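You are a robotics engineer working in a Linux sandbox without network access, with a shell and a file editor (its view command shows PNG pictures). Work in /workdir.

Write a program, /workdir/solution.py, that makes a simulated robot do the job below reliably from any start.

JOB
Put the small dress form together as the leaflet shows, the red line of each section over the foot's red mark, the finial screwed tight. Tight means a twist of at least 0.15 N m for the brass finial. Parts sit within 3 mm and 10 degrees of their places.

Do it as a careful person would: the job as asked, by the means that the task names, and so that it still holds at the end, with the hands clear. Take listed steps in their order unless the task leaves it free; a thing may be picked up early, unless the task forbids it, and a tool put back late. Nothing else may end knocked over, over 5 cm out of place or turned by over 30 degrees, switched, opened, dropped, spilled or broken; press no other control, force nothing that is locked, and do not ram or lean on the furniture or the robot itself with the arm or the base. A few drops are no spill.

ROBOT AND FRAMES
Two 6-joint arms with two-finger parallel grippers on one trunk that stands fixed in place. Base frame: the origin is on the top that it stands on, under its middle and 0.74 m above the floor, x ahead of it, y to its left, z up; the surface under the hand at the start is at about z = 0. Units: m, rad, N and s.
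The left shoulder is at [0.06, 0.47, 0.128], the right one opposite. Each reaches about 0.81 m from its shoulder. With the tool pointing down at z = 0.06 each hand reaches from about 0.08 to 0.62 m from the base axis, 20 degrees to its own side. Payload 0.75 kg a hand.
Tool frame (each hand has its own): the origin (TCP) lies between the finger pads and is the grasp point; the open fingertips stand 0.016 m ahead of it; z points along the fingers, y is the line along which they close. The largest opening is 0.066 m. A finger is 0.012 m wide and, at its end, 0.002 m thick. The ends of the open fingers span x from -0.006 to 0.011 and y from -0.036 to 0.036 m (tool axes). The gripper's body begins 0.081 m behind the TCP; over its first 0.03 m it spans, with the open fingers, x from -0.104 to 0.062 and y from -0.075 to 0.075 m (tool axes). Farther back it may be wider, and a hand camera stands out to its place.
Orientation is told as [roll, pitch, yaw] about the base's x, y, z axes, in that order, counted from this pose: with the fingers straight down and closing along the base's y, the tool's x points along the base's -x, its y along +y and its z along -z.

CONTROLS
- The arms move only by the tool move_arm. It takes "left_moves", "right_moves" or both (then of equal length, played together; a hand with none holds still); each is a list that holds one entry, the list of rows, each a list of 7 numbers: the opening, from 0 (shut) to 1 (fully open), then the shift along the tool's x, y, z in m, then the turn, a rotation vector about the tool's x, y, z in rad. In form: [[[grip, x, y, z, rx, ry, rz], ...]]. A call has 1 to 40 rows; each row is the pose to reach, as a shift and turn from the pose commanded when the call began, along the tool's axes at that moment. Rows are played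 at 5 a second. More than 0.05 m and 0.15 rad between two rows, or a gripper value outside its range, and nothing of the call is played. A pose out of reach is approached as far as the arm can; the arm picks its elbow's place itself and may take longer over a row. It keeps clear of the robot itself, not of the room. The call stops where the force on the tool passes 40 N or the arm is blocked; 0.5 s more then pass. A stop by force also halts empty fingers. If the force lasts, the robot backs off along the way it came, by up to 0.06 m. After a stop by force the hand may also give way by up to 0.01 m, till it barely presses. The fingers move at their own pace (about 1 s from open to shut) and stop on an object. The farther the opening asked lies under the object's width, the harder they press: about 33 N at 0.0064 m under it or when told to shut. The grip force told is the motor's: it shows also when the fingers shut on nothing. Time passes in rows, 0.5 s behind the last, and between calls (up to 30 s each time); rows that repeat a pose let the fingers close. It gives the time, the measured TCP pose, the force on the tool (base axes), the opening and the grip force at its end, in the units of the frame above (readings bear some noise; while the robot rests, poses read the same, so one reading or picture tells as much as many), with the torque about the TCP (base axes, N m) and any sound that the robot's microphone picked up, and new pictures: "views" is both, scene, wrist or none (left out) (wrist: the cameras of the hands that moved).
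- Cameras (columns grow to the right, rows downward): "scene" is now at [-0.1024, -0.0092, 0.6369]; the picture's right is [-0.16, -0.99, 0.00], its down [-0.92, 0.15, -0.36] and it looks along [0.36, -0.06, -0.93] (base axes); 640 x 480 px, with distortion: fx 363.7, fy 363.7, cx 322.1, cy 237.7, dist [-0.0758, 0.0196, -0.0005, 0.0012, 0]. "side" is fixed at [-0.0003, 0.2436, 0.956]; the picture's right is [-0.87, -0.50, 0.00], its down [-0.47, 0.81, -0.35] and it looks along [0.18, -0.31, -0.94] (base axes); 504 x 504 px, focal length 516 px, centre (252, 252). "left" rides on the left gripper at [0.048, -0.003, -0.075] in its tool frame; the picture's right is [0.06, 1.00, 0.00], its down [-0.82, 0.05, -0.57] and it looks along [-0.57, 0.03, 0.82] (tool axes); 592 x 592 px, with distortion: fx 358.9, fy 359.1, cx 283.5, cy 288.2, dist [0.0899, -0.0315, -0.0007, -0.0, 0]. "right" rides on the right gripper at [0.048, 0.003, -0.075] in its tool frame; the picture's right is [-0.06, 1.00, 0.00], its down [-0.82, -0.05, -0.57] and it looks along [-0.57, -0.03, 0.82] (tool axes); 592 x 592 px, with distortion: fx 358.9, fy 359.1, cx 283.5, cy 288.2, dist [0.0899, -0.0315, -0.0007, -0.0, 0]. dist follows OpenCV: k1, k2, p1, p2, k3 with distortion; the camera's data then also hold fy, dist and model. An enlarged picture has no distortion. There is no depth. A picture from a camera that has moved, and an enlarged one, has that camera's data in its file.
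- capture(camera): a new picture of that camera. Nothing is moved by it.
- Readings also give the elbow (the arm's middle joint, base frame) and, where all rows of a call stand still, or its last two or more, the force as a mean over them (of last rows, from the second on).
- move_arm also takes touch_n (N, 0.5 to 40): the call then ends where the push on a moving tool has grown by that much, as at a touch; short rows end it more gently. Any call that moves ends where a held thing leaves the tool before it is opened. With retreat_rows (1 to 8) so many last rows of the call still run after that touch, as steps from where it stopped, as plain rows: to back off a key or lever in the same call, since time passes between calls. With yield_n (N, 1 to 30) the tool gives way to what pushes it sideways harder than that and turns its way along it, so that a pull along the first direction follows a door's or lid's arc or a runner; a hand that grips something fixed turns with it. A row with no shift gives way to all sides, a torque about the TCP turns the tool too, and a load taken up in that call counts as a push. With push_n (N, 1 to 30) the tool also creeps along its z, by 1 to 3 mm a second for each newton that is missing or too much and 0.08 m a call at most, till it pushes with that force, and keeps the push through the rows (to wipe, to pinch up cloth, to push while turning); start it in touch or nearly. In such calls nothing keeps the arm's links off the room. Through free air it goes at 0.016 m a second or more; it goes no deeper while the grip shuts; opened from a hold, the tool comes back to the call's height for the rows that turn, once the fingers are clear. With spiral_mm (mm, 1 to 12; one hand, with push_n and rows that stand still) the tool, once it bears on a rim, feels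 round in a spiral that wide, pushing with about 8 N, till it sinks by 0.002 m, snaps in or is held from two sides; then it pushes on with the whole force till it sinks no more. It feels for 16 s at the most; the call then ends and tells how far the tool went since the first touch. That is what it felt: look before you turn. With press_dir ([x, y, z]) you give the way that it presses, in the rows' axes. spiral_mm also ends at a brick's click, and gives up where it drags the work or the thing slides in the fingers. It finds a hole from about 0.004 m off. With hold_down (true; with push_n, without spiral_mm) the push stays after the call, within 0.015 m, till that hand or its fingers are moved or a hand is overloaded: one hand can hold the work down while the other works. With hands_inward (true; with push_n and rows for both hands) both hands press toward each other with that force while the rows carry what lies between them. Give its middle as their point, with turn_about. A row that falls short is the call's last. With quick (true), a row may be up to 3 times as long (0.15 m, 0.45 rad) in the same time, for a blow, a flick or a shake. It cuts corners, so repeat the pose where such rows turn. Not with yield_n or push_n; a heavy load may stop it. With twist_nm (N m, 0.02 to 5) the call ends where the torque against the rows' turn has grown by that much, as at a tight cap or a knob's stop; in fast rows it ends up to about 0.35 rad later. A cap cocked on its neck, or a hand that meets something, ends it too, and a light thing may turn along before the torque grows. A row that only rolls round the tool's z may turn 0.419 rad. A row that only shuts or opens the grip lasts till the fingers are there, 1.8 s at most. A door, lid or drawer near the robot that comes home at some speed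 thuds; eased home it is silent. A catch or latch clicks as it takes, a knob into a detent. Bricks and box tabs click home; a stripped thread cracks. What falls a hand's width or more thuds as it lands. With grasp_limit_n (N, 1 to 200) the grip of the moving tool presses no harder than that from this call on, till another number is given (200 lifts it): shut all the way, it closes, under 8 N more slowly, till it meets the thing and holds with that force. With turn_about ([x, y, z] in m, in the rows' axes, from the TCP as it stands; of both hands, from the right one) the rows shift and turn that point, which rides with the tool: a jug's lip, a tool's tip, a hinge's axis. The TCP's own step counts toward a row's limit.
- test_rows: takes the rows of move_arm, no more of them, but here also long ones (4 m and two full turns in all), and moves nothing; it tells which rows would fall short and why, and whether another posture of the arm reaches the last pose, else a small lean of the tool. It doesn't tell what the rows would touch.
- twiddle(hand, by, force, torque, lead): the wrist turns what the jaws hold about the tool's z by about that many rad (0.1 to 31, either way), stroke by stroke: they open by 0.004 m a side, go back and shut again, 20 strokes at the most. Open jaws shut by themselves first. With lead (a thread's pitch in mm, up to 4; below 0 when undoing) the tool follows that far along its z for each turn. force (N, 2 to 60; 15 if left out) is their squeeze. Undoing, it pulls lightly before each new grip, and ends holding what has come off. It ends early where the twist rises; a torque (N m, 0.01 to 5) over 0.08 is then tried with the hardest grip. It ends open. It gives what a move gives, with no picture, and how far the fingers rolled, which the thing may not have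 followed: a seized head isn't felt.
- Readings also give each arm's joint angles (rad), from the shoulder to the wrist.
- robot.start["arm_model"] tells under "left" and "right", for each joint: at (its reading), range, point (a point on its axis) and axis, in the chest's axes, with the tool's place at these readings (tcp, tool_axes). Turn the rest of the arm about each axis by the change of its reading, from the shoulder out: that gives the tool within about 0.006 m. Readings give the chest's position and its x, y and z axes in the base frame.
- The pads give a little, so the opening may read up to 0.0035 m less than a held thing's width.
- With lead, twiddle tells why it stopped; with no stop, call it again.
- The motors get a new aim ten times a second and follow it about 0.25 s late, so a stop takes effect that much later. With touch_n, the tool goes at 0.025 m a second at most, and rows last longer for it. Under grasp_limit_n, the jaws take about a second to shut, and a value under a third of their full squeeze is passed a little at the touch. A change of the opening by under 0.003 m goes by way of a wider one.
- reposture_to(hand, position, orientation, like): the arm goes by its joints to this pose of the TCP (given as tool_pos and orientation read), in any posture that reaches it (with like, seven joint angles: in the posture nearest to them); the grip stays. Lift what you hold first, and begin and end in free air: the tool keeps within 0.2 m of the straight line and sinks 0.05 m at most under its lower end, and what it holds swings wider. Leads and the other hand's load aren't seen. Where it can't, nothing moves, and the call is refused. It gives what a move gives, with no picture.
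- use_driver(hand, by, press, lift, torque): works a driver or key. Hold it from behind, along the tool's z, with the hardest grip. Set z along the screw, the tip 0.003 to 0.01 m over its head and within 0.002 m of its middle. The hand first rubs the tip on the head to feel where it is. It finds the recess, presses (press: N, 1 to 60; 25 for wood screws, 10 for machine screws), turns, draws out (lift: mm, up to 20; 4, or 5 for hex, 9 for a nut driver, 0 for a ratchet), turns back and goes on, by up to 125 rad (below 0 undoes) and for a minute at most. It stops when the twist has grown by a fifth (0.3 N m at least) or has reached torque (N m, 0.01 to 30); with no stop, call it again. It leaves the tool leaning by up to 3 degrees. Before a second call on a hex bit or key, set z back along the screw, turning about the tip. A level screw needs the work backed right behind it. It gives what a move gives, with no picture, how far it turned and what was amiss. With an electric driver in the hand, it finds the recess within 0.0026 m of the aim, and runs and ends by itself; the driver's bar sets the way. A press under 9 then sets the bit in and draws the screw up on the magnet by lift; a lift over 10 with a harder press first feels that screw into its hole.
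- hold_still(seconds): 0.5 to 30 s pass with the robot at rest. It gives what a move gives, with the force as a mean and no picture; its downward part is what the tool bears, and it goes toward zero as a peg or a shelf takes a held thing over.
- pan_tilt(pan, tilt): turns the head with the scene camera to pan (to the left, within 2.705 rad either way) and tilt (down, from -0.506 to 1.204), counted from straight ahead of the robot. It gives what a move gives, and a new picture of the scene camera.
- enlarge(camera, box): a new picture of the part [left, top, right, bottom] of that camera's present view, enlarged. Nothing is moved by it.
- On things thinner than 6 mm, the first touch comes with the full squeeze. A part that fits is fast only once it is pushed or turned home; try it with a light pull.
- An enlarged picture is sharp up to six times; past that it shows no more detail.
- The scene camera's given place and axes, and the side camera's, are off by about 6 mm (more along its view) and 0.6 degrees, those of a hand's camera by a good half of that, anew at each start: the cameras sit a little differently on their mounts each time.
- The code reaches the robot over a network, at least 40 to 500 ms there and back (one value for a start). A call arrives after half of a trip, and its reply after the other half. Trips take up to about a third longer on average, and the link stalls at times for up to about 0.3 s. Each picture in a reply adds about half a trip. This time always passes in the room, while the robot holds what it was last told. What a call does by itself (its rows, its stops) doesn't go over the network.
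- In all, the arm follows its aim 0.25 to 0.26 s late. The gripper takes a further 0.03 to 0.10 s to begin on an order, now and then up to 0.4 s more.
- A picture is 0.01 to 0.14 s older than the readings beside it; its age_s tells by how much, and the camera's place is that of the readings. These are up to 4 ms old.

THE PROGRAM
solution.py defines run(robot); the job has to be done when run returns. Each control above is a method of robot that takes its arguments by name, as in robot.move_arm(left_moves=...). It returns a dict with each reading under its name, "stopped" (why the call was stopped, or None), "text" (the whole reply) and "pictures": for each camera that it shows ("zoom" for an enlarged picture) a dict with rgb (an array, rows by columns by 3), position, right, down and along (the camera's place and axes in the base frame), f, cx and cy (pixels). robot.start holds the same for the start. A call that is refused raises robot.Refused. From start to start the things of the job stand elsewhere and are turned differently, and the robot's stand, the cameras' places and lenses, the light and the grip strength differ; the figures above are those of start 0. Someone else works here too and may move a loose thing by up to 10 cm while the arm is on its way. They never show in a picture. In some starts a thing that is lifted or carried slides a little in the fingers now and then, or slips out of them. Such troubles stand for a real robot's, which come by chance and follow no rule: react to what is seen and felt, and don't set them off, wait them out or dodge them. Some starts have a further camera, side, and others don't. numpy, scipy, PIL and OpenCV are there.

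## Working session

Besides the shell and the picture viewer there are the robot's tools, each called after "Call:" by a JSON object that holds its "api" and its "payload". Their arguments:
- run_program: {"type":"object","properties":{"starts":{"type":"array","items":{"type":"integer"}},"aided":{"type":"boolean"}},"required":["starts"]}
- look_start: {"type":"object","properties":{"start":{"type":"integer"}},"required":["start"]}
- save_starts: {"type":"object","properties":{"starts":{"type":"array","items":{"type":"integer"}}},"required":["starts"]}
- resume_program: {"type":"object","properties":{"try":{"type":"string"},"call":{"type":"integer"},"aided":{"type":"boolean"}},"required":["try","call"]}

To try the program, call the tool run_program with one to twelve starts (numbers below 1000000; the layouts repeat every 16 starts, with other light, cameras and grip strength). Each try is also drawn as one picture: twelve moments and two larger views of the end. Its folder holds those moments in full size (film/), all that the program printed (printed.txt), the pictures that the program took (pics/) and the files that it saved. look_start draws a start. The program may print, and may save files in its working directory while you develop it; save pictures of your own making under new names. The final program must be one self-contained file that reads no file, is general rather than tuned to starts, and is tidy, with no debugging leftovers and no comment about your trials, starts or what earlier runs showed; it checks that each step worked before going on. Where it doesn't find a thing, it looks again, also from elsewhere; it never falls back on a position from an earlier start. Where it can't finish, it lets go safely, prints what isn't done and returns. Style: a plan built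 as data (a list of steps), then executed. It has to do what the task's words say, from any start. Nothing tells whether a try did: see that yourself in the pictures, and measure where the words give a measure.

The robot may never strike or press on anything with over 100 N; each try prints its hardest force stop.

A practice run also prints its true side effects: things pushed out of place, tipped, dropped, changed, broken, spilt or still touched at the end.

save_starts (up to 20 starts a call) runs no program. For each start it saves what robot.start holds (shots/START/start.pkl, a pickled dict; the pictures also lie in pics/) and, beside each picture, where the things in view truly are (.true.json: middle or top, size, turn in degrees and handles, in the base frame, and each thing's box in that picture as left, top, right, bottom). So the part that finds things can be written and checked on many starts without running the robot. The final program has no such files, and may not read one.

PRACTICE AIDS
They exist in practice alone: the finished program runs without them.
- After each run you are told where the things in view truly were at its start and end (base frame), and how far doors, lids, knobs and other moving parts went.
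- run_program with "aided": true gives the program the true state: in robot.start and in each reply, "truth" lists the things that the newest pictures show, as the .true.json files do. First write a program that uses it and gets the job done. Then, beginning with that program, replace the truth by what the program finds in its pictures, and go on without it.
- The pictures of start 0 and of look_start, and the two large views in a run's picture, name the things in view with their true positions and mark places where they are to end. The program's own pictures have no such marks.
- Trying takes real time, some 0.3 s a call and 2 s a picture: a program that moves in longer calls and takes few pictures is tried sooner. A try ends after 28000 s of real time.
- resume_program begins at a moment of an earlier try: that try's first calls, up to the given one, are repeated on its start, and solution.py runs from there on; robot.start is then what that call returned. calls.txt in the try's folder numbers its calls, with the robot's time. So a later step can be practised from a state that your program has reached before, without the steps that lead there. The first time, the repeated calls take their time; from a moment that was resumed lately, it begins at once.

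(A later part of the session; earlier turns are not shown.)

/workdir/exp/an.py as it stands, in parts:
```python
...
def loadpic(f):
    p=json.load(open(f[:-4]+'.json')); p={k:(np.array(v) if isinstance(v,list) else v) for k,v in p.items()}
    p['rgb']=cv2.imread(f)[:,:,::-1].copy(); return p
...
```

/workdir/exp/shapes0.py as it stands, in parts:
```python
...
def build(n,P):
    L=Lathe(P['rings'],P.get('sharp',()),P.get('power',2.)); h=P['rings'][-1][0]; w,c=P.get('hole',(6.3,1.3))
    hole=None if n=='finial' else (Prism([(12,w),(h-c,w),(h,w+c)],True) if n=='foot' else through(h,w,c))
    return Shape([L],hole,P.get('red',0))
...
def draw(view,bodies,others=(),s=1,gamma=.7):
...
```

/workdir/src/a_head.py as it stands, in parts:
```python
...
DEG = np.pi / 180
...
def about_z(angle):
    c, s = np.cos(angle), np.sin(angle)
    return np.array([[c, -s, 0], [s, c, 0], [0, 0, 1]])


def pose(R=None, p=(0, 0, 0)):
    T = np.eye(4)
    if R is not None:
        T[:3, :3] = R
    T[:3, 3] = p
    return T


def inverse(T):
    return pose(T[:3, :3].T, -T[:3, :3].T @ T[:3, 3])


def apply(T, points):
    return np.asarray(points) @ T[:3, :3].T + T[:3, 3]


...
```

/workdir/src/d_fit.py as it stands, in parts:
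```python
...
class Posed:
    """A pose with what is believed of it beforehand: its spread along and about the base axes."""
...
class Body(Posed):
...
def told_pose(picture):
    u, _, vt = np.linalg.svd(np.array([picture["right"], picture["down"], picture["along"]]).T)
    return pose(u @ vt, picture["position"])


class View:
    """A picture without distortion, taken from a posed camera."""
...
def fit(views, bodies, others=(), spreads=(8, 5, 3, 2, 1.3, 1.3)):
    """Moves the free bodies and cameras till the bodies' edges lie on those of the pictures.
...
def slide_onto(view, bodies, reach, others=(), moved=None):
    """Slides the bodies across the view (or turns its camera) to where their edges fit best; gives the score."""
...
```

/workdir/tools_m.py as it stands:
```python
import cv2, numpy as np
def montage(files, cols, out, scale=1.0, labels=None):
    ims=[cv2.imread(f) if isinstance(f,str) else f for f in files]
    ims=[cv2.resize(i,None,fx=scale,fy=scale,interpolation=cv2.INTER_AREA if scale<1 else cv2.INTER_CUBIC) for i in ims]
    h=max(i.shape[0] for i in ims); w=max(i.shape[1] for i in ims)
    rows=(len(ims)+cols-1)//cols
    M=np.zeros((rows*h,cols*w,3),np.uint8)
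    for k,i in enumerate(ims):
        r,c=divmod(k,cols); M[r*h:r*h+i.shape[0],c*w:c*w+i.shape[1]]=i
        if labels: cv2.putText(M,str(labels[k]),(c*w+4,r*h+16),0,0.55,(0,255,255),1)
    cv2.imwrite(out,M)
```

Call:
{"api": "run_program", "payload": {"starts": [13,21,41,59,78,83], "aided": true}}

```text
start 13: the program ran to its end; ended at 38 s after 26 calls; force stops 0; side effects: none; picture: runs/007_start13/film.png
truly, at the start (base frame, m): iron foot middle [0.142, -0.014, 0.02], turned 26.0 degrees; square pole middle [0.202, -0.316, 0.028], turned 100.0 degrees; wooden column middle [0.334, -0.108, 0.018], turned 44.0 degrees; hip section middle [0.192, 0.313, 0.033], turned 6.0 degrees; waist section middle [0.104, 0.119, 0.028], turned 89.0 degrees; bust section middle [0.3, 0.065, 0.036], turned -110.0 degrees; neck piece middle [0.126, -0.228, 0.018], turned -91.0 degrees; neck plate middle [0.047, 0.348, 0.005], turned 96.0 degrees; brass finial middle [0.226, 0.094, 0.015], turned 169.0 degrees; dress form leaflet middle [0.48, -0.084, 0.133], turned -93.0 degrees; pole board middle [0.193, -0.257, 0.011], turned -80.0 degrees; section board middle [0.158, 0.22, 0.004], turned -90.0 degrees; yellow t-shirt middle [0.372, -0.494, 0.009], its own corners (two of the hem, then the upper outer ends) [[0.438, -0.373, 0.002], [0.431, -0.374, 0.016], [0.509, -0.475, 0.009], [0.519, -0.485, 0.01]], the middle of its top edge [0.276, -0.397, 0.023], 32% lying open
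truly, at the end (base frame, m): iron foot middle [0.142, -0.016, 0.02], turned 26.0 degrees; square pole middle [0.202, -0.316, 0.028], turned 100.0 degrees; wooden column middle [0.334, -0.108, 0.018], turned 44.0 degrees; hip section middle [0.192, 0.313, 0.033], turned 6.0 degrees; waist section middle [0.104, 0.119, 0.028], turned 89.0 degrees; bust section middle [0.3, 0.065, 0.036], turned -110.0 degrees; neck piece middle [0.126, -0.228, 0.018], turned -91.0 degrees; neck plate middle [0.047, 0.348, 0.005], turned 96.0 degrees; brass finial middle [0.226, 0.094, 0.015], turned 169.0 degrees; pink scarf middle [0.395, 0.458, 0.018], its own corners [[0.434, 0.434, 0.001], [0.495, 0.54, 0.001], [0.3, 0.551, 0.001], [0.266, 0.391, 0.001]], 37% lying open; pole board middle [0.193, -0.257, 0.011], turned -80.0 degrees; dress form leaflet middle [0.48, -0.084, 0.133], turned -93.0 degrees; section board middle [0.158, 0.22, 0.004], turned -90.0 degrees
.02, 0.04, -0.06]
right_torque: [0.07, 0.0, 0.0]
right_grip_width: 0.0
right_finger_force: 25.9
right_joint angles: [1.395, 0.475, 0.0, 1.485, 0.002, 1.208, 1.393]
right_elbow: [0.0938, -0.283, 0.368]
right joints allow a turn about the tool's z of: [1.571, -4.363]
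chest position: [0.0, 0.0001, 0.1281]
chest axes: [[1.0, 0.0, 0.0], [0.0, 1.0, 0.0], [0.0, 0.0, 1.0]]
head pan, tilt: [0.0, 1.098]
clock: 25.1
left_tool_pos: [0.3316, 0.4697, 0.2732]
left_orientation: [0.0, 0.024, 0.0]
left_ft_force: [0.1, 0.0, 0.3]
left_mean force: [0.25, 0.04, 0.45]
left_torque: [-0.01, 0.05, 0.01]
left_grip_width: 0.066
left_finger_force: 0.0
left_joint angles: [0.002, -0.265, 0.0, 1.702, 0.0, 1.728, 0.0]
left_elbow: [0.0391, 0.47, 0.433]
right_tool_pos: [0.1414, -0.0147, 0.0538]
right_orientation: [-0.026, 0.005, 0.0]
right_ft_force: [-1.2, -0.2, 0.5]
right_mean force: [-0.3, -0.5, -0.44]
right_torque: [0.04, -0.04, 0.02]
right_grip_width: 0.0
right_finger_force: 25.8
right_joint angles: [1.395, 0.475, 0.0, 1.485, 0.002, 1.208, 1.393]
right_elbow: [0.0938, -0.283, 0.368]
chest position: [0.0, 0.0001, 0.1281]
chest axes: [[1.0, 0.0, 0.0], [0.0, 1.0, 0.0], [0.0, 0.0, 1.0]]
head pan, tilt: [0.0, 1.098]
clock: 27.4
left_tool_pos: [0.3316, 0.4697, 0.2731]
left_orientation: [0.0, 0.023, 0.0]
left_ft_force: [-0.4, -0.3, 0.5]
left_mean force: [0.49, 0.1, 0.04]
left_torque: [0.02, 0.07, -0.02]
left_grip_width: 0.066
left_finger_force: 0.2
left_joint angles: [0.002, -0.265, 0.0, 1.702, 0.0, 1.728, 0.0]
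left_elbow: [0.0391, 0.47, 0.433]
right_tool_pos: [0.1407, -0.0173, 0.0707]
right_orientation: [-0.051, 0.009, 0.0]
right_ft_force: [1.2, -0.5, -2.3]
right_mean force: [0.06, 0.25, -1.98]
right_torque: [0.04, 0.01, 0.0]
right_grip_width: 0.0
right_finger_force: 25.7
right_joint angles: [1.395, 0.463, 0.0, 1.447, 0.002, 1.283, 1.393]
right_elbow: [0.0931, -0.2861, 0.3701]
right joints allow a turn about the tool's z of: [1.571, -4.363]
chest position: [0.0, 0.0001, 0.1281]
chest axes: [[1.0, 0.0, 0.0], [0.0, 1.0, 0.0], [0.0, 0.0, 1.0]]
head pan, tilt: [0.0, 1.098]
[{'name': 'iron foot', 'centre': [0.142, -0.016, 0.02], 'size': [0.116, 0.116, 0.04], 'yaw': 26.0, 'tilt': 0, 'foot_top_z': [0.0, 0.04]}]
[{'name': 'iron foot', 'centre': [0.142, -0.016, 0.02], 'size': [0.116, 0.116, 0.04], 'yaw': 26.0, 'tilt': 0, 'foot_top_z': [0.0, 0.04]}]
[-0.1, 0.4, 1.0]
[{'name': 'iron foot', 'centre': [0.142, -0.016, 0.02], 'size': [0.116, 0.116, 0.04], 'yaw': 26.0, 'tilt': 0, 'foot_top_z': [0.0, 0.04]}]

start 21: the program ran to its end; ended at 10 s after 11 calls; force stops 0; side effects: none; picture: runs/007_start21/film.png
truly, at the start (base frame, m): iron foot middle [0.139, -0.035, 0.02], turned 104.0 degrees; square pole middle [0.195, -0.315, 0.028], turned 84.0 degrees; wooden column middle [0.175, -0.216, 0.026], turned -84.0 degrees; hip section middle [0.288, 0.211, 0.033], turned -113.0 degrees; waist section middle [0.05, 0.207, 0.029], turned -132.0 degrees; bust section middle [0.19, 0.118, 0.035], turned -23.0 degrees; neck piece middle [0.25, -0.106, 0.01], turned 94.0 degrees; neck plate middle [-0.002, 0.343, 0.005], turned 77.0 degrees; brass finial middle [0.108, 0.118, 0.023], turned 95.0 degrees; dress form leaflet middle [0.554, -0.198, 0.133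], turned -92.0 degrees; pole board middle [0.203, -0.255, 0.011], turned -96.0 degrees; section board middle [0.164, 0.206, 0.004], turned -94.0 degrees; yellow t-shirt middle [0.372, -0.494, 0.009], its own corners (two of the hem, then the upper outer ends) [[0.438, -0.373, 0.002], [0.431, -0.374, 0.016], [0.509, -0.475, 0.009], [0.519, -0.485, 0.01]], the middle of its top edge [0.276, -0.397, 0.023], 32% lying open; pink scarf middle [0.395, 0.458, 0.018], its own corners [[0.434, 0.434, 0.001], [0.495, 0.54, 0.001], [0.3, 0.551, 0.001], [0.266, 0.391, 0.001]], 37% lying open
truly, at the end (base frame, m): iron foot middle [0.139, -0.035, 0.02], turned 104.0 degrees; square pole middle [0.195, -0.315, 0.028], turned 84.0 degrees; wooden column middle [0.175, -0.216, 0.026], turned -84.0 degrees; hip section middle [0.288, 0.211, 0.033], turned -113.0 degrees; waist section middle [0.05, 0.207, 0.029], turned -132.0 degrees; bust section middle [0.19, 0.118, 0.035], turned -23.0 degrees; neck piece middle [0.25, -0.106, 0.01], turned 94.0 degrees; neck plate middle [-0.002, 0.343, 0.005], turned 77.0 degrees; brass finial middle [0.108, 0.118, 0.023], turned 95.0 degrees; pink scarf middle [0.395, 0.458, 0.018], its own corners [[0.434, 0.434, 0.001], [0.495, 0.54, 0.001], [0.3, 0.551, 0.001], [0.266, 0.391, 0.001]], 37% lying open; yellow t-shirt middle [0.372, -0.494, 0.009], its own corners (two of the hem, then the upper outer ends) [[0.438, -0.373, 0.002], [0.431, -0.374, 0.016], [0.509, -0.475, 0.009], [0.519, -0.485, 0.01]], the middle of its top edge [0.276, -0.397, 0.023], 32% lying open; pole board middle [0.203, -0.255, 0.011], turned -96.0 degrees; dress form leaflet middle [0.554, -0.198, 0.133], turned -92.0 degrees; section board middle [0.164, 0.206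, 0.004], turned -94.0 degrees
03, 0.09, 0.01]
left_grip_width: 0.066
left_finger_force: 0.0
left_joint angles: [0.002, -0.257, 0.0, 1.693, 0.003, 1.737, 0.002]
left_elbow: [0.0412, 0.4698, 0.433]
right_tool_pos: [0.3337, -0.469, 0.2734]
right_orientation: [0.002, 0.027, 0.0]
right_ft_force: [3.7, 0.5, 1.9]
right_torque: [0.0, 0.11, -0.02]
right_grip_width: 0.066
right_finger_force: 0.0
right_joint angles: [0.002, -0.257, 0.0, 1.695, 0.002, 1.731, 0.002]
right_elbow: [0.0421, -0.47, 0.4331]
chest position: [-0.0001, 0.0001, 0.128]
chest axes: [[1.0, 0.0, 0.0], [0.0, 1.0, 0.0], [0.0, 0.0, 1.0]]
head pan, tilt: [0.002, 1.101]

start 41: the program ran to its end; ended at 8 s after 11 calls; force stops 0; side effects: none; picture: runs/007_start41/film.png
truly, at the start (base frame, m): iron foot middle [0.193, 0.003, 0.02], turned -92.0 degrees; square pole middle [0.155, -0.239, 0.028], turned 88.0 degrees; wooden column middle [0.179, 0.112, 0.018], turned 7.0 degrees; hip section middle [0.049, 0.303, 0.033], turned 68.0 degrees; waist section middle [0.091, 0.188, 0.027], turned -74.0 degrees; bust section middle [0.225, 0.287, 0.044], turned -91.0 degrees; neck piece middle [0.189, -0.304, 0.01], turned 144.0 degrees; neck plate middle [0.331, 0.219, 0.005], turned -179.0 degrees; brass finial middle [0.155, -0.062, 0.013], turned 100.0 degrees; dress form leaflet middle [0.521, -0.053, 0.133], turned -80.0 degrees; pole board middle [0.159, -0.179, 0.011], turned -92.0 degrees; yellow t-shirt middle [0.372, -0.444, 0.009], its own corners (two of the hem, then the upper outer ends) [[0.438, -0.323, 0.002], [0.431, -0.324, 0.016], [0.509, -0.425, 0.009], [0.518, -0.435, 0.01]], the middle of its top edge [0.276, -0.347, 0.023], 32% lying open; section board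 middle [0.152, 0.289, 0.004], turned -94.0 degrees; pink scarf middle [0.395, 0.508, 0.018], its own corners [[0.434, 0.484, 0.001], [0.495, 0.59, 0.001], [0.3, 0.601, 0.001], [0.265, 0.441, 0.001]], 37% lying open
truly, at the end (base frame, m): iron foot middle [0.193, 0.003, 0.02], turned -92.0 degrees; square pole middle [0.155, -0.239, 0.028], turned 88.0 degrees; wooden column middle [0.179, 0.112, 0.018], turned 7.0 degrees; hip section middle [0.049, 0.303, 0.033], turned 68.0 degrees; waist section middle [0.091, 0.188, 0.027], turned -74.0 degrees; bust section middle [0.225, 0.287, 0.044], turned -91.0 degrees; neck piece middle [0.189, -0.304, 0.01], turned 144.0 degrees; neck plate middle [0.331, 0.219, 0.005], turned -179.0 degrees; brass finial middle [0.155, -0.062, 0.013], turned 100.0 degrees; pink scarf middle [0.395, 0.508, 0.018], its own corners [[0.434, 0.484, 0.001], [0.495, 0.59, 0.001], [0.3, 0.601, 0.001], [0.265, 0.441, 0.001]], 37% lying open; yellow t-shirt middle [0.372, -0.444, 0.009], its own corners (two of the hem, then the upper outer ends) [[0.438, -0.323, 0.002], [0.431, -0.324, 0.016], [0.509, -0.425, 0.009], [0.518, -0.435, 0.01]], the middle of its top edge [0.276, -0.347, 0.023], 32% lying open; section board middle [0.152, 0.289, 0.004], turned -94.0 degrees; pole board middle [0.159, -0.179, 0.011], turned -92.0 degrees
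: [0.01, 0.07, 0.03]
left_grip_width: 0.066
left_finger_force: 0.1
left_joint angles: [0.003, -0.255, 0.0, 1.696, -0.002, 1.733, 0.002]
left_elbow: [0.0419, 0.4699, 0.433]
right_tool_pos: [0.3333, -0.4696, 0.2736]
right_orientation: [0.0, 0.026, 0.0]
right_ft_force: [2.8, -0.1, 1.4]
right_torque: [0.01, 0.04, 0.02]
right_grip_width: 0.066
right_finger_force: 0.1
right_joint angles: [0.002, -0.258, 0.0, 1.695, 0.002, 1.731, 0.002]
right_elbow: [0.0408, -0.47, 0.4328]
chest position: [0.0001, 0.0, 0.128]
chest axes: [[1.0, 0.0, 0.0], [0.0, 1.0, 0.0], [0.0, 0.0, 1.0]]
head pan, tilt: [0.0, 1.101]

start 59: the program ran to its end; ended at 6 s after 11 calls; force stops 0; side effects: none; picture: runs/007_start59/film.png
truly, at the start (base frame, m): iron foot middle [0.181, -0.022, 0.02], turned -117.0 degrees; square pole middle [0.156, -0.34, 0.028], turned 90.0 degrees; wooden column middle [0.016, -0.184, 0.022], turned 124.0 degrees; hip section middle [0.312, -0.036, 0.025], turned -82.0 degrees; waist section middle [0.026, 0.123, 0.029], turned -112.0 degrees; bust section middle [0.155, 0.152, 0.044], turned 160.0 degrees; neck piece middle [0.323, -0.208, 0.01], turned 143.0 degrees; neck plate middle [0.297, 0.227, 0.013], turned 158.0 degrees; brass finial middle [0.17, -0.137, 0.015], turned -9.0 degrees; pink scarf middle [0.395, 0.408, 0.018], its own corners [[0.434, 0.383, 0.001], [0.495, 0.49, 0.001], [0.3, 0.501, 0.001], [0.266, 0.341, 0.001]], 37% lying open; yellow t-shirt middle [0.372, -0.544, 0.009], its own corners (two of the hem, then the upper outer ends) [[0.438, -0.423, 0.002], [0.431, -0.425, 0.016], [0.509, -0.525, 0.009], [0.518, -0.535, 0.01]], the middle of its top edge [0.276, -0.447, 0.023], 32% lying open; dress form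 leaflet middle [0.49, -0.185, 0.133], turned -96.0 degrees; pole board middle [0.158, -0.28, 0.011], turned -90.0 degrees; section board middle [0.163, 0.186, 0.004], turned -92.0 degrees
truly, at the end (base frame, m): iron foot middle [0.181, -0.022, 0.02], turned -117.0 degrees; square pole middle [0.156, -0.34, 0.028], turned 90.0 degrees; wooden column middle [0.016, -0.184, 0.022], turned 124.0 degrees; hip section middle [0.312, -0.036, 0.025], turned -82.0 degrees; waist section middle [0.026, 0.123, 0.029], turned -112.0 degrees; bust section middle [0.155, 0.152, 0.044], turned 160.0 degrees; neck piece middle [0.323, -0.208, 0.01], turned 143.0 degrees; neck plate middle [0.297, 0.227, 0.013], turned 158.0 degrees; brass finial middle [0.17, -0.137, 0.015], turned -9.0 degrees; pink scarf middle [0.395, 0.408, 0.018], its own corners [[0.434, 0.383, 0.001], [0.495, 0.49, 0.001], [0.3, 0.501, 0.001], [0.266, 0.341, 0.001]], 37% lying open; yellow t-shirt middle [0.372, -0.544, 0.009], its own corners (two of the hem, then the upper outer ends) [[0.438, -0.423, 0.002], [0.431, -0.425, 0.016], [0.509, -0.525, 0.009], [0.518, -0.535, 0.01]], the middle of its top edge [0.276, -0.447, 0.023], 32% lying open; pole board middle [0.158, -0.28, 0.011], turned -90.0 degrees; dress form leaflet middle [0.49, -0.185, 0.133], turned -96.0 degrees; section board middle [0.163, 0.186, 0.004], turned -92.0 degrees
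-0.02, 0.06, -0.01]
left_grip_width: 0.066
left_finger_force: 0.1
left_joint angles: [0.0, -0.258, 0.0, 1.696, 0.002, 1.733, 0.0]
left_elbow: [0.0411, 0.47, 0.4331]
right_tool_pos: [0.333, -0.4706, 0.2729]
right_orientation: [-0.005, 0.028, -0.002]
right_ft_force: [2.3, 0.2, 1.9]
right_torque: [-0.04, 0.11, 0.01]
right_grip_width: 0.066
right_finger_force: 0.1
right_joint angles: [0.002, -0.257, 0.0, 1.696, -0.005, 1.731, 0.002]
right_elbow: [0.0412, -0.4702, 0.4329]
chest position: [0.0, -0.0001, 0.128]
chest axes: [[1.0, 0.0, 0.0], [0.0, 1.0, 0.0], [0.0, 0.0, 1.0]]
head pan, tilt: [0.0, 1.1]

start 78: the program ran to its end; ended at 7 s after 11 calls; force stops 0; side effects: none; picture: runs/007_start78/film.png
truly, at the start (base frame, m): iron foot middle [0.238, -0.02, 0.02], turned -3.0 degrees; square pole middle [0.144, -0.302, 0.028], turned 88.0 degrees; wooden column middle [0.277, -0.127, 0.018], turned -62.0 degrees; hip section middle [0.3, 0.271, 0.033], turned -37.0 degrees; waist section middle [0.093, 0.14, 0.029], turned 130.0 degrees; bust section middle [0.16, 0.246, 0.044], turned -92.0 degrees; neck piece middle [0.332, -0.193, 0.01], turned -126.0 degrees; neck plate middle [0.021, 0.322, 0.009], turned 158.0 degrees; brass finial middle [0.141, -0.166, 0.023], turned -170.0 degrees; dress form leaflet middle [0.508, -0.087, 0.133], turned -94.0 degrees; yellow t-shirt middle [0.372, -0.494, 0.009], its own corners (two of the hem, then the upper outer ends) [[0.438, -0.373, 0.002], [0.431, -0.375, 0.016], [0.509, -0.475, 0.009], [0.518, -0.485, 0.01]], the middle of its top edge [0.276, -0.397, 0.023], 32% lying open; section board middle [0.163, 0.216, 0.004], turned -92.0 degrees; pole board middle [0.148, -0.242, 0.011],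 turned -92.0 degrees
truly, at the end (base frame, m): iron foot middle [0.238, -0.02, 0.02], turned -3.0 degrees; square pole middle [0.144, -0.302, 0.028], turned 88.0 degrees; wooden column middle [0.277, -0.127, 0.018], turned -62.0 degrees; hip section middle [0.3, 0.271, 0.033], turned -37.0 degrees; waist section middle [0.093, 0.14, 0.029], turned 130.0 degrees; bust section middle [0.16, 0.246, 0.044], turned -92.0 degrees; neck piece middle [0.332, -0.193, 0.01], turned -126.0 degrees; neck plate middle [0.021, 0.322, 0.009], turned 158.0 degrees; brass finial middle [0.141, -0.166, 0.023], turned -170.0 degrees; pink scarf middle [0.395, 0.458, 0.018], its own corners [[0.434, 0.433, 0.001], [0.495, 0.54, 0.001], [0.3, 0.551, 0.001], [0.266, 0.391, 0.001]], 37% lying open; yellow t-shirt middle [0.372, -0.494, 0.009], its own corners (two of the hem, then the upper outer ends) [[0.438, -0.373, 0.002], [0.431, -0.375, 0.016], [0.509, -0.475, 0.009], [0.518, -0.485, 0.01]], the middle of its top edge [0.276, -0.397, 0.023], 32% lying open; pole board middle [0.148, -0.242, 0.011], turned -92.0 degrees; section board middle [0.163, 0.216, 0.004], turned -92.0 degrees
refused it found no way there; nothing moved
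[-0.01, 0.1, 0.0]
left_grip_width: 0.066
left_finger_force: 0.0
left_joint angles: [0.002, -0.257, 0.0, 1.695, 0.0, 1.733, 0.0]
left_elbow: [0.0409, 0.47, 0.433]
right_tool_pos: [0.3332, -0.469, 0.2731]
right_orientation: [0.004, 0.028, -0.002]
right_ft_force: [2.6, 0.3, 1.6]
right_torque: [-0.01, 0.05, -0.05]
right_grip_width: 0.066
right_finger_force: 0.0
right_joint angles: [0.0, -0.255, 0.0, 1.695, 0.003, 1.733, 0.002]
right_elbow: [0.042, -0.4699, 0.433]
chest position: [0.0001, -0.0001, 0.1281]
chest axes: [[1.0, 0.0, 0.0], [0.0, 1.0, 0.0], [0.0, 0.0, 1.0]]
head pan, tilt: [0.002, 1.101]

start 83: the program ran to its end; ended at 7 s after 11 calls; force stops 0; side effects: none; picture: runs/007_start83/film.png
truly, at the start (base frame, m): iron foot middle [0.154, 0.011, 0.02], turned 107.0 degrees; square pole middle [0.181, -0.321, 0.028], turned 84.0 degrees; wooden column middle [0.065, -0.173, 0.026], turned 35.0 degrees; hip section middle [0.332, 0.197, 0.029], turned 144.0 degrees; waist section middle [-0.003, 0.151, 0.021], turned 150.0 degrees; bust section middle [0.223, 0.193, 0.044], turned 119.0 degrees; neck piece middle [0.288, -0.073, 0.01], turned 130.0 degrees; neck plate middle [0.098, 0.291, 0.013], turned 63.0 degrees; brass finial middle [0.297, -0.226, 0.023], turned 118.0 degrees; dress form leaflet middle [0.534, -0.114, 0.133], turned -77.0 degrees; pole board middle [0.189, -0.262, 0.011], turned -96.0 degrees; section board middle [0.16, 0.244, 0.004], turned -86.0 degrees; yellow t-shirt middle [0.372, -0.494, 0.009], its own corners (two of the hem, then the upper outer ends) [[0.438, -0.373, 0.002], [0.431, -0.375, 0.016], [0.509, -0.475, 0.009], [0.518, -0.485, 0.01]], the middle of its top edge [0.276, -0.397,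 0.023], 32% lying open; pink scarf middle [0.395, 0.458, 0.018], its own corners [[0.434, 0.433, 0.001], [0.495, 0.54, 0.001], [0.3, 0.551, 0.001], [0.266, 0.391, 0.001]], 37% lying open
truly, at the end (base frame, m): iron foot middle [0.154, 0.011, 0.02], turned 107.0 degrees; square pole middle [0.181, -0.321, 0.028], turned 84.0 degrees; wooden column middle [0.065, -0.173, 0.026], turned 35.0 degrees; hip section middle [0.332, 0.197, 0.029], turned 144.0 degrees; waist section middle [-0.003, 0.151, 0.021], turned 150.0 degrees; bust section middle [0.223, 0.193, 0.044], turned 119.0 degrees; neck piece middle [0.288, -0.073, 0.01], turned 130.0 degrees; neck plate middle [0.098, 0.291, 0.013], turned 63.0 degrees; brass finial middle [0.297, -0.226, 0.023], turned 118.0 degrees; pink scarf middle [0.395, 0.458, 0.018], its own corners [[0.434, 0.433, 0.001], [0.495, 0.54, 0.001], [0.3, 0.551, 0.001], [0.266, 0.391, 0.001]], 37% lying open; yellow t-shirt middle [0.372, -0.494, 0.009], its own corners (two of the hem, then the upper outer ends) [[0.438, -0.373, 0.002], [0.431, -0.375, 0.016], [0.509, -0.475, 0.009], [0.518, -0.485, 0.01]], the middle of its top edge [0.276, -0.397, 0.023], 32% lying open; pole board middle [0.189, -0.262, 0.011], turned -96.0 degrees; section board middle [0.16, 0.244, 0.004], turned -86.0 degrees; dress form leaflet middle [0.534, -0.114, 0.133], turned -77.0 degrees
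refused it found no way there; nothing moved
, 0.11, 0.04]
left_grip_width: 0.066
left_finger_force: 0.0
left_joint angles: [0.002, -0.257, 0.0, 1.695, 0.0, 1.731, 0.003]
left_elbow: [0.042, 0.4698, 0.433]
right_tool_pos: [0.3334, -0.4697, 0.2732]
right_orientation: [-0.003, 0.028, -0.002]
right_ft_force: [3.1, -1.0, 1.3]
right_torque: [-0.03, 0.11, -0.01]
right_grip_width: 0.066
right_finger_force: 0.1
right_joint angles: [0.002, -0.257, 0.0, 1.695, -0.003, 1.731, 0.003]
right_elbow: [0.041, -0.47, 0.4331]
chest position: [-0.0001, 0.0001, 0.1279]
chest axes: [[1.0, 0.0, 0.0], [0.0, 1.0, 0.0], [0.0, 0.0, 1.0]]
head pan, tilt: [0.0, 1.1]
```

```bash
cd /workdir; ls -la --time-style=full-iso runs
```

```text
total 52
drwxr-xr-x 13 agent agent 4096 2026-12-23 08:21:41.591872631 +0000 .
drwxr-xr-x  9 agent agent 4096 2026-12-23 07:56:01.223941807 +0000 ..
drwxr-xr-x  4 agent agent 4096 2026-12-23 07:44:02.655974077 +0000 002_start1
drwxr-xr-x  3 agent agent 4096 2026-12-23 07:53:35.219948364 +0000 003_start9
drwxr-xr-x  4 agent agent 4096 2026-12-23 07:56:55.891939352 +0000 004_start1
drwxr-xr-x  4 agent agent 4096 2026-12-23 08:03:26.287921820 +0000 005_start7
drwxr-xr-x  4 agent agent 4096 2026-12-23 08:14:38.995891609 +0000 006_start13
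drwxr-xr-x  4 agent agent 4096 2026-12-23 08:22:12.967871222 +0000 007_start13
drwxr-xr-x  4 agent agent 4096 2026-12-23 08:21:58.591871867 +0000 007_start21
drwxr-xr-x  4 agent agent 4096 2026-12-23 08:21:40.915872661 +0000 007_start41
drwxr-xr-x  4 agent agent 4096 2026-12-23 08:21:43.944270323 +0000 007_start59
drwxr-xr-x  4 agent agent 4096 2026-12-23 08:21:54.943872031 +0000 007_start78
drwxr-xr-x  4 agent agent 4096 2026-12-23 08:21:40.295872689 +0000 007_start83
```

```bash
cd /workdir && ls runs/007_start13/pics/*.png | tail -12 | xargs -n1 basename | tr '\n' ' '; head -30 runs/007_start13/printed.txt | grep -v -E 'left_|chest' | cut -c1-150 | tail -14; grep -n -E 'right_tool_pos|stopped' runs/007_start13/printed.txt | cut -c1-120; python -c "
from tools_m import *
import glob
f=sorted(glob.glob('runs/007_start13/pics/*_right.png'))
s=sorted(glob.glob('runs/007_start13/pics/*_scene.png'))
montage([f[1],f[2],s[2]],3,'tmp/m0.png',.8)"
```

```text
009_zoom.png 010_zoom.png 011_zoom.png 019_right.png 022_right.png 022_scene.png 024_right.png 024_scene.png 025_right.png 025_scene.png 029_right.png 029_scene.png right_tool_pos: [0.333, -0.4692, 0.2726]
right_orientation: [0.002, 0.03, 0.002]
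right_ft_force: [2.3, -0.6, 1.1]
right_torque: [0.01, 0.06, 0.02]
right_grip_width: 0.066
right_finger_force: 0.0
right_joint angles: [0.002, -0.257, 0.0, 1.696, 0.002, 1.731, 0.0]
right_elbow: [0.042, -0.47, 0.433]
head pan, tilt: [0.0, 1.098]
17 move_arm stopped stopped in row 16 (right hand): the force on the tool changed by as much as was asked; the commanded pose now lies on the row's li
clock: 18.8
right_tool_pos: [0.142, -0.0135, 0.0423]
right_orientation: [-0.007, 0.002, -0.002]
right_ft_force: [-1.0, 0.2, -0.3]
7:right_tool_pos: [0.333, -0.4692, 0.2726]
18:17 move_arm stopped stopped in row 16 (right hand): the force on the tool changed by as much as was asked; the comman
28:right_tool_pos: [0.142, -0.0135, 0.0423]
40:stopped in row 16 (right hand): the force on the tool changed by as much as was asked; the commanded pose now lies on
51:right_tool_pos: [0.1413, -0.0147, 0.0538]
74:right_tool_pos: [0.1414, -0.0147, 0.0538]
96:right_tool_pos: [0.1407, -0.0173, 0.0707]
```

View /workdir/tmp/m0.png

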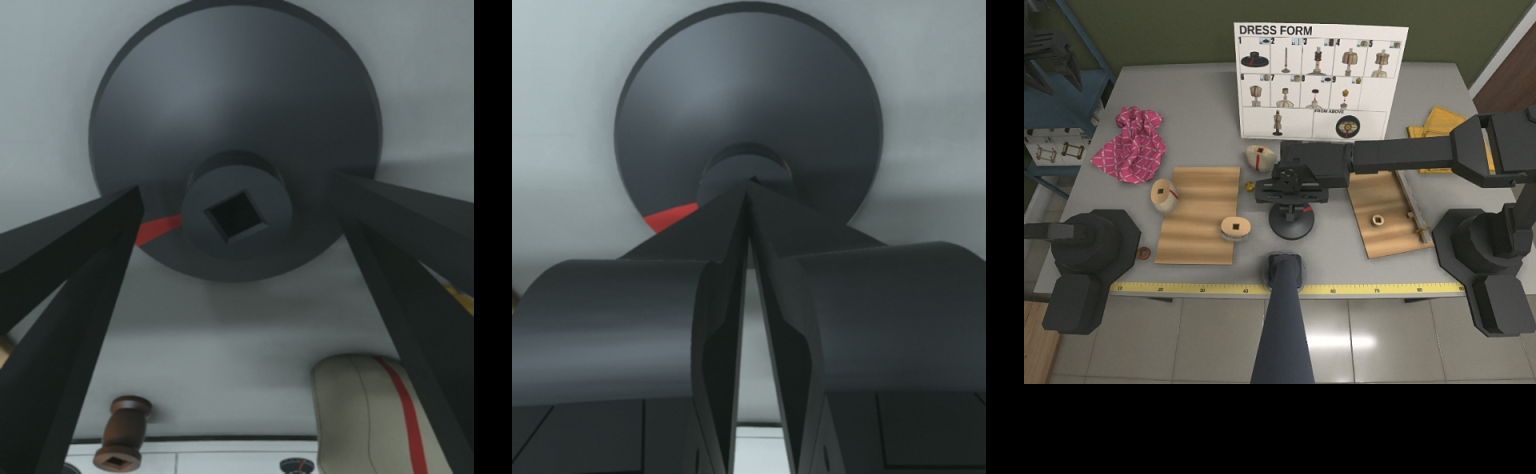

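```bash
cd /workdir && cat > exp/t1.py <<'E'
import sys; sys.path.insert(0,'/workdir/exp')
from an import loadpic,montage,pickle,CAM
exec(open('src/a_head.py').read()+open('src/b_shapes.py').read()+open('src/d_fit.py').read()+open('exp/shapes0.py').read())
np.set_printoptions(precision=1,suppress=True)
P,_=pickle.load(open('tmp/P.pkl','rb')); S=build('foot',P['foot']); ims=[]
for n in ('019','022'):
    p=loadpic(f'runs/007_start13/pics/{n}_right.png'); cam=Posed(told_pose(p),.01,.04); v=View(p,cam)
    b=Body(S,pose(about_z(26*DEG),[.142,-.015,0]))
    print(slide_onto(v,[b],.03,moved=cam)); fit([v],[b],spreads=(14,10,8,5,3,2,1.3,1.3)); print(b.found)
    T=cam.T@inverse(CAM['right']); print('tcp',(T[:3,3]-b.T[:3,3])*1000,'tips',(apply(T,[[0,.033,.016],[0,-.033,.016]])-b.T[:3,3])*1000, 'told',((told_pose(p)@inverse(CAM['right']))[:3,3]-b.T[:3,3])*1000)
    ims.append(draw(v,[b]))
montage(ims,2,'tmp/m0.png')
E
python exp/t1.py; sed -n 18p runs/007_start13/printed.txt
```

```text
17 move_arm stopped stopped in row 16 (right hand): the force on the tool changed by as much as was asked; the commanded pose now lies on the row's line, as far along as the tool gotTraceback (most recent call last):
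  File "/workdir/exp/t1.py", line 2, in <module>
    from an import loadpic,montage,pickle,CAM
ImportError: cannot import name 'CAM' from 'an' (/workdir/exp/an.py)
```

```bash
cd /workdir && sed -i 's/from an import loadpic,montage,pickle,CAM/from an import loadpic,montage,pickle/' exp/t1.py && sed -i "s/^P,_=/CAM={'right':pose(np.array([[-.0587,.9983,0],[-.8166,-.048,-.5752],[-.574,-.0335,.818]]).T,[.048,.003,-.075])}\nP,_=/" exp/t1.py && python exp/t1.py
```

```text
0.32466432
[(0.7595171332359314, 395)]
tcp [-2.8 -3.1 44.1] tips [[ -2.8  29.9  28.1]
 [ -3.8 -36.1  28.1]] told [ 1.   2.4 42.1]
0.26169255
[(0.5464289784431458, 379)]
tcp [-3.5 -2.5 55.9] tips [[ -3.6  30.2  39.3]
 [ -4.5 -35.8  40.5]] told [ 0.2  1.  53.4]
```

```bash
cd /workdir
cat > exp/t2.py <<'E'
import sys; sys.path.insert(0,'/workdir/exp')
from an import *
ims=[]
for d in sorted(glob.glob('runs/007*')):
    ps=[loadpic(f) for f in sorted(glob.glob(d+'/pics/*zoom.png'))]
    f=1100; W,H=int(1.56*f),int(.78*f); c=np.array([.78*f,.3*f]); M=np.zeros((H,W,3),np.uint8)
    for p in ps:
        s=f/p['f']; A=np.array([[s,0,c[0]-s*(p['cx']-.5)],[0,s,c[1]-s*(p['cy']-.5)]])
        cv2.warpAffine(p['rgb'],A,(W,H),M,cv2.INTER_LINEAR,cv2.BORDER_TRANSPARENT)
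    print(d,[(p['f'],p['rgb'].shape[:2],p['cx'],p['cy']) for p in ps][::2]); ims.append(M[:,:,::-1])
montage(ims[1:3],1,'tmp/m0.png',.9)
montage(ims[3:]+ims[:1],2,'tmp/m1.png',.55)
E
python exp/t2.py
```

```text
runs/007_start13 [(1140.9, (480, 640), 913.9, 357.0), (1112.4, (480, 640), -253.9, 364.2), (1134.0, (480, 640), 324.5, -82.2)]
runs/007_start21 [(1141.0, (480, 640), 912.1, 357.1), (1113.4, (480, 640), -254.5, 364.1), (1131.3, (480, 640), 324.4, -80.5)]
runs/007_start41 [(1140.4, (480, 640), 912.9, 357.9), (1118.1, (480, 640), -257.9, 364.4), (1135.9, (480, 640), 324.7, -82.3)]
runs/007_start59 [(1130.1, (480, 640), 909.3, 356.5), (1125.0, (480, 640), -258.7, 365.9), (1127.5, (480, 640), 325.3, -78.5)]
runs/007_start78 [(1126.6, (480, 640), 905.2, 356.5), (1121.6, (480, 640), -259.1, 365.9), (1137.5, (480, 640), 325.1, -82.3)]
runs/007_start83 [(1134.9, (480, 640), 909.5, 356.1), (1122.1, (480, 640), -259.5, 365.0), (1131.4, (480, 640), 324.6, -82.3)]
```

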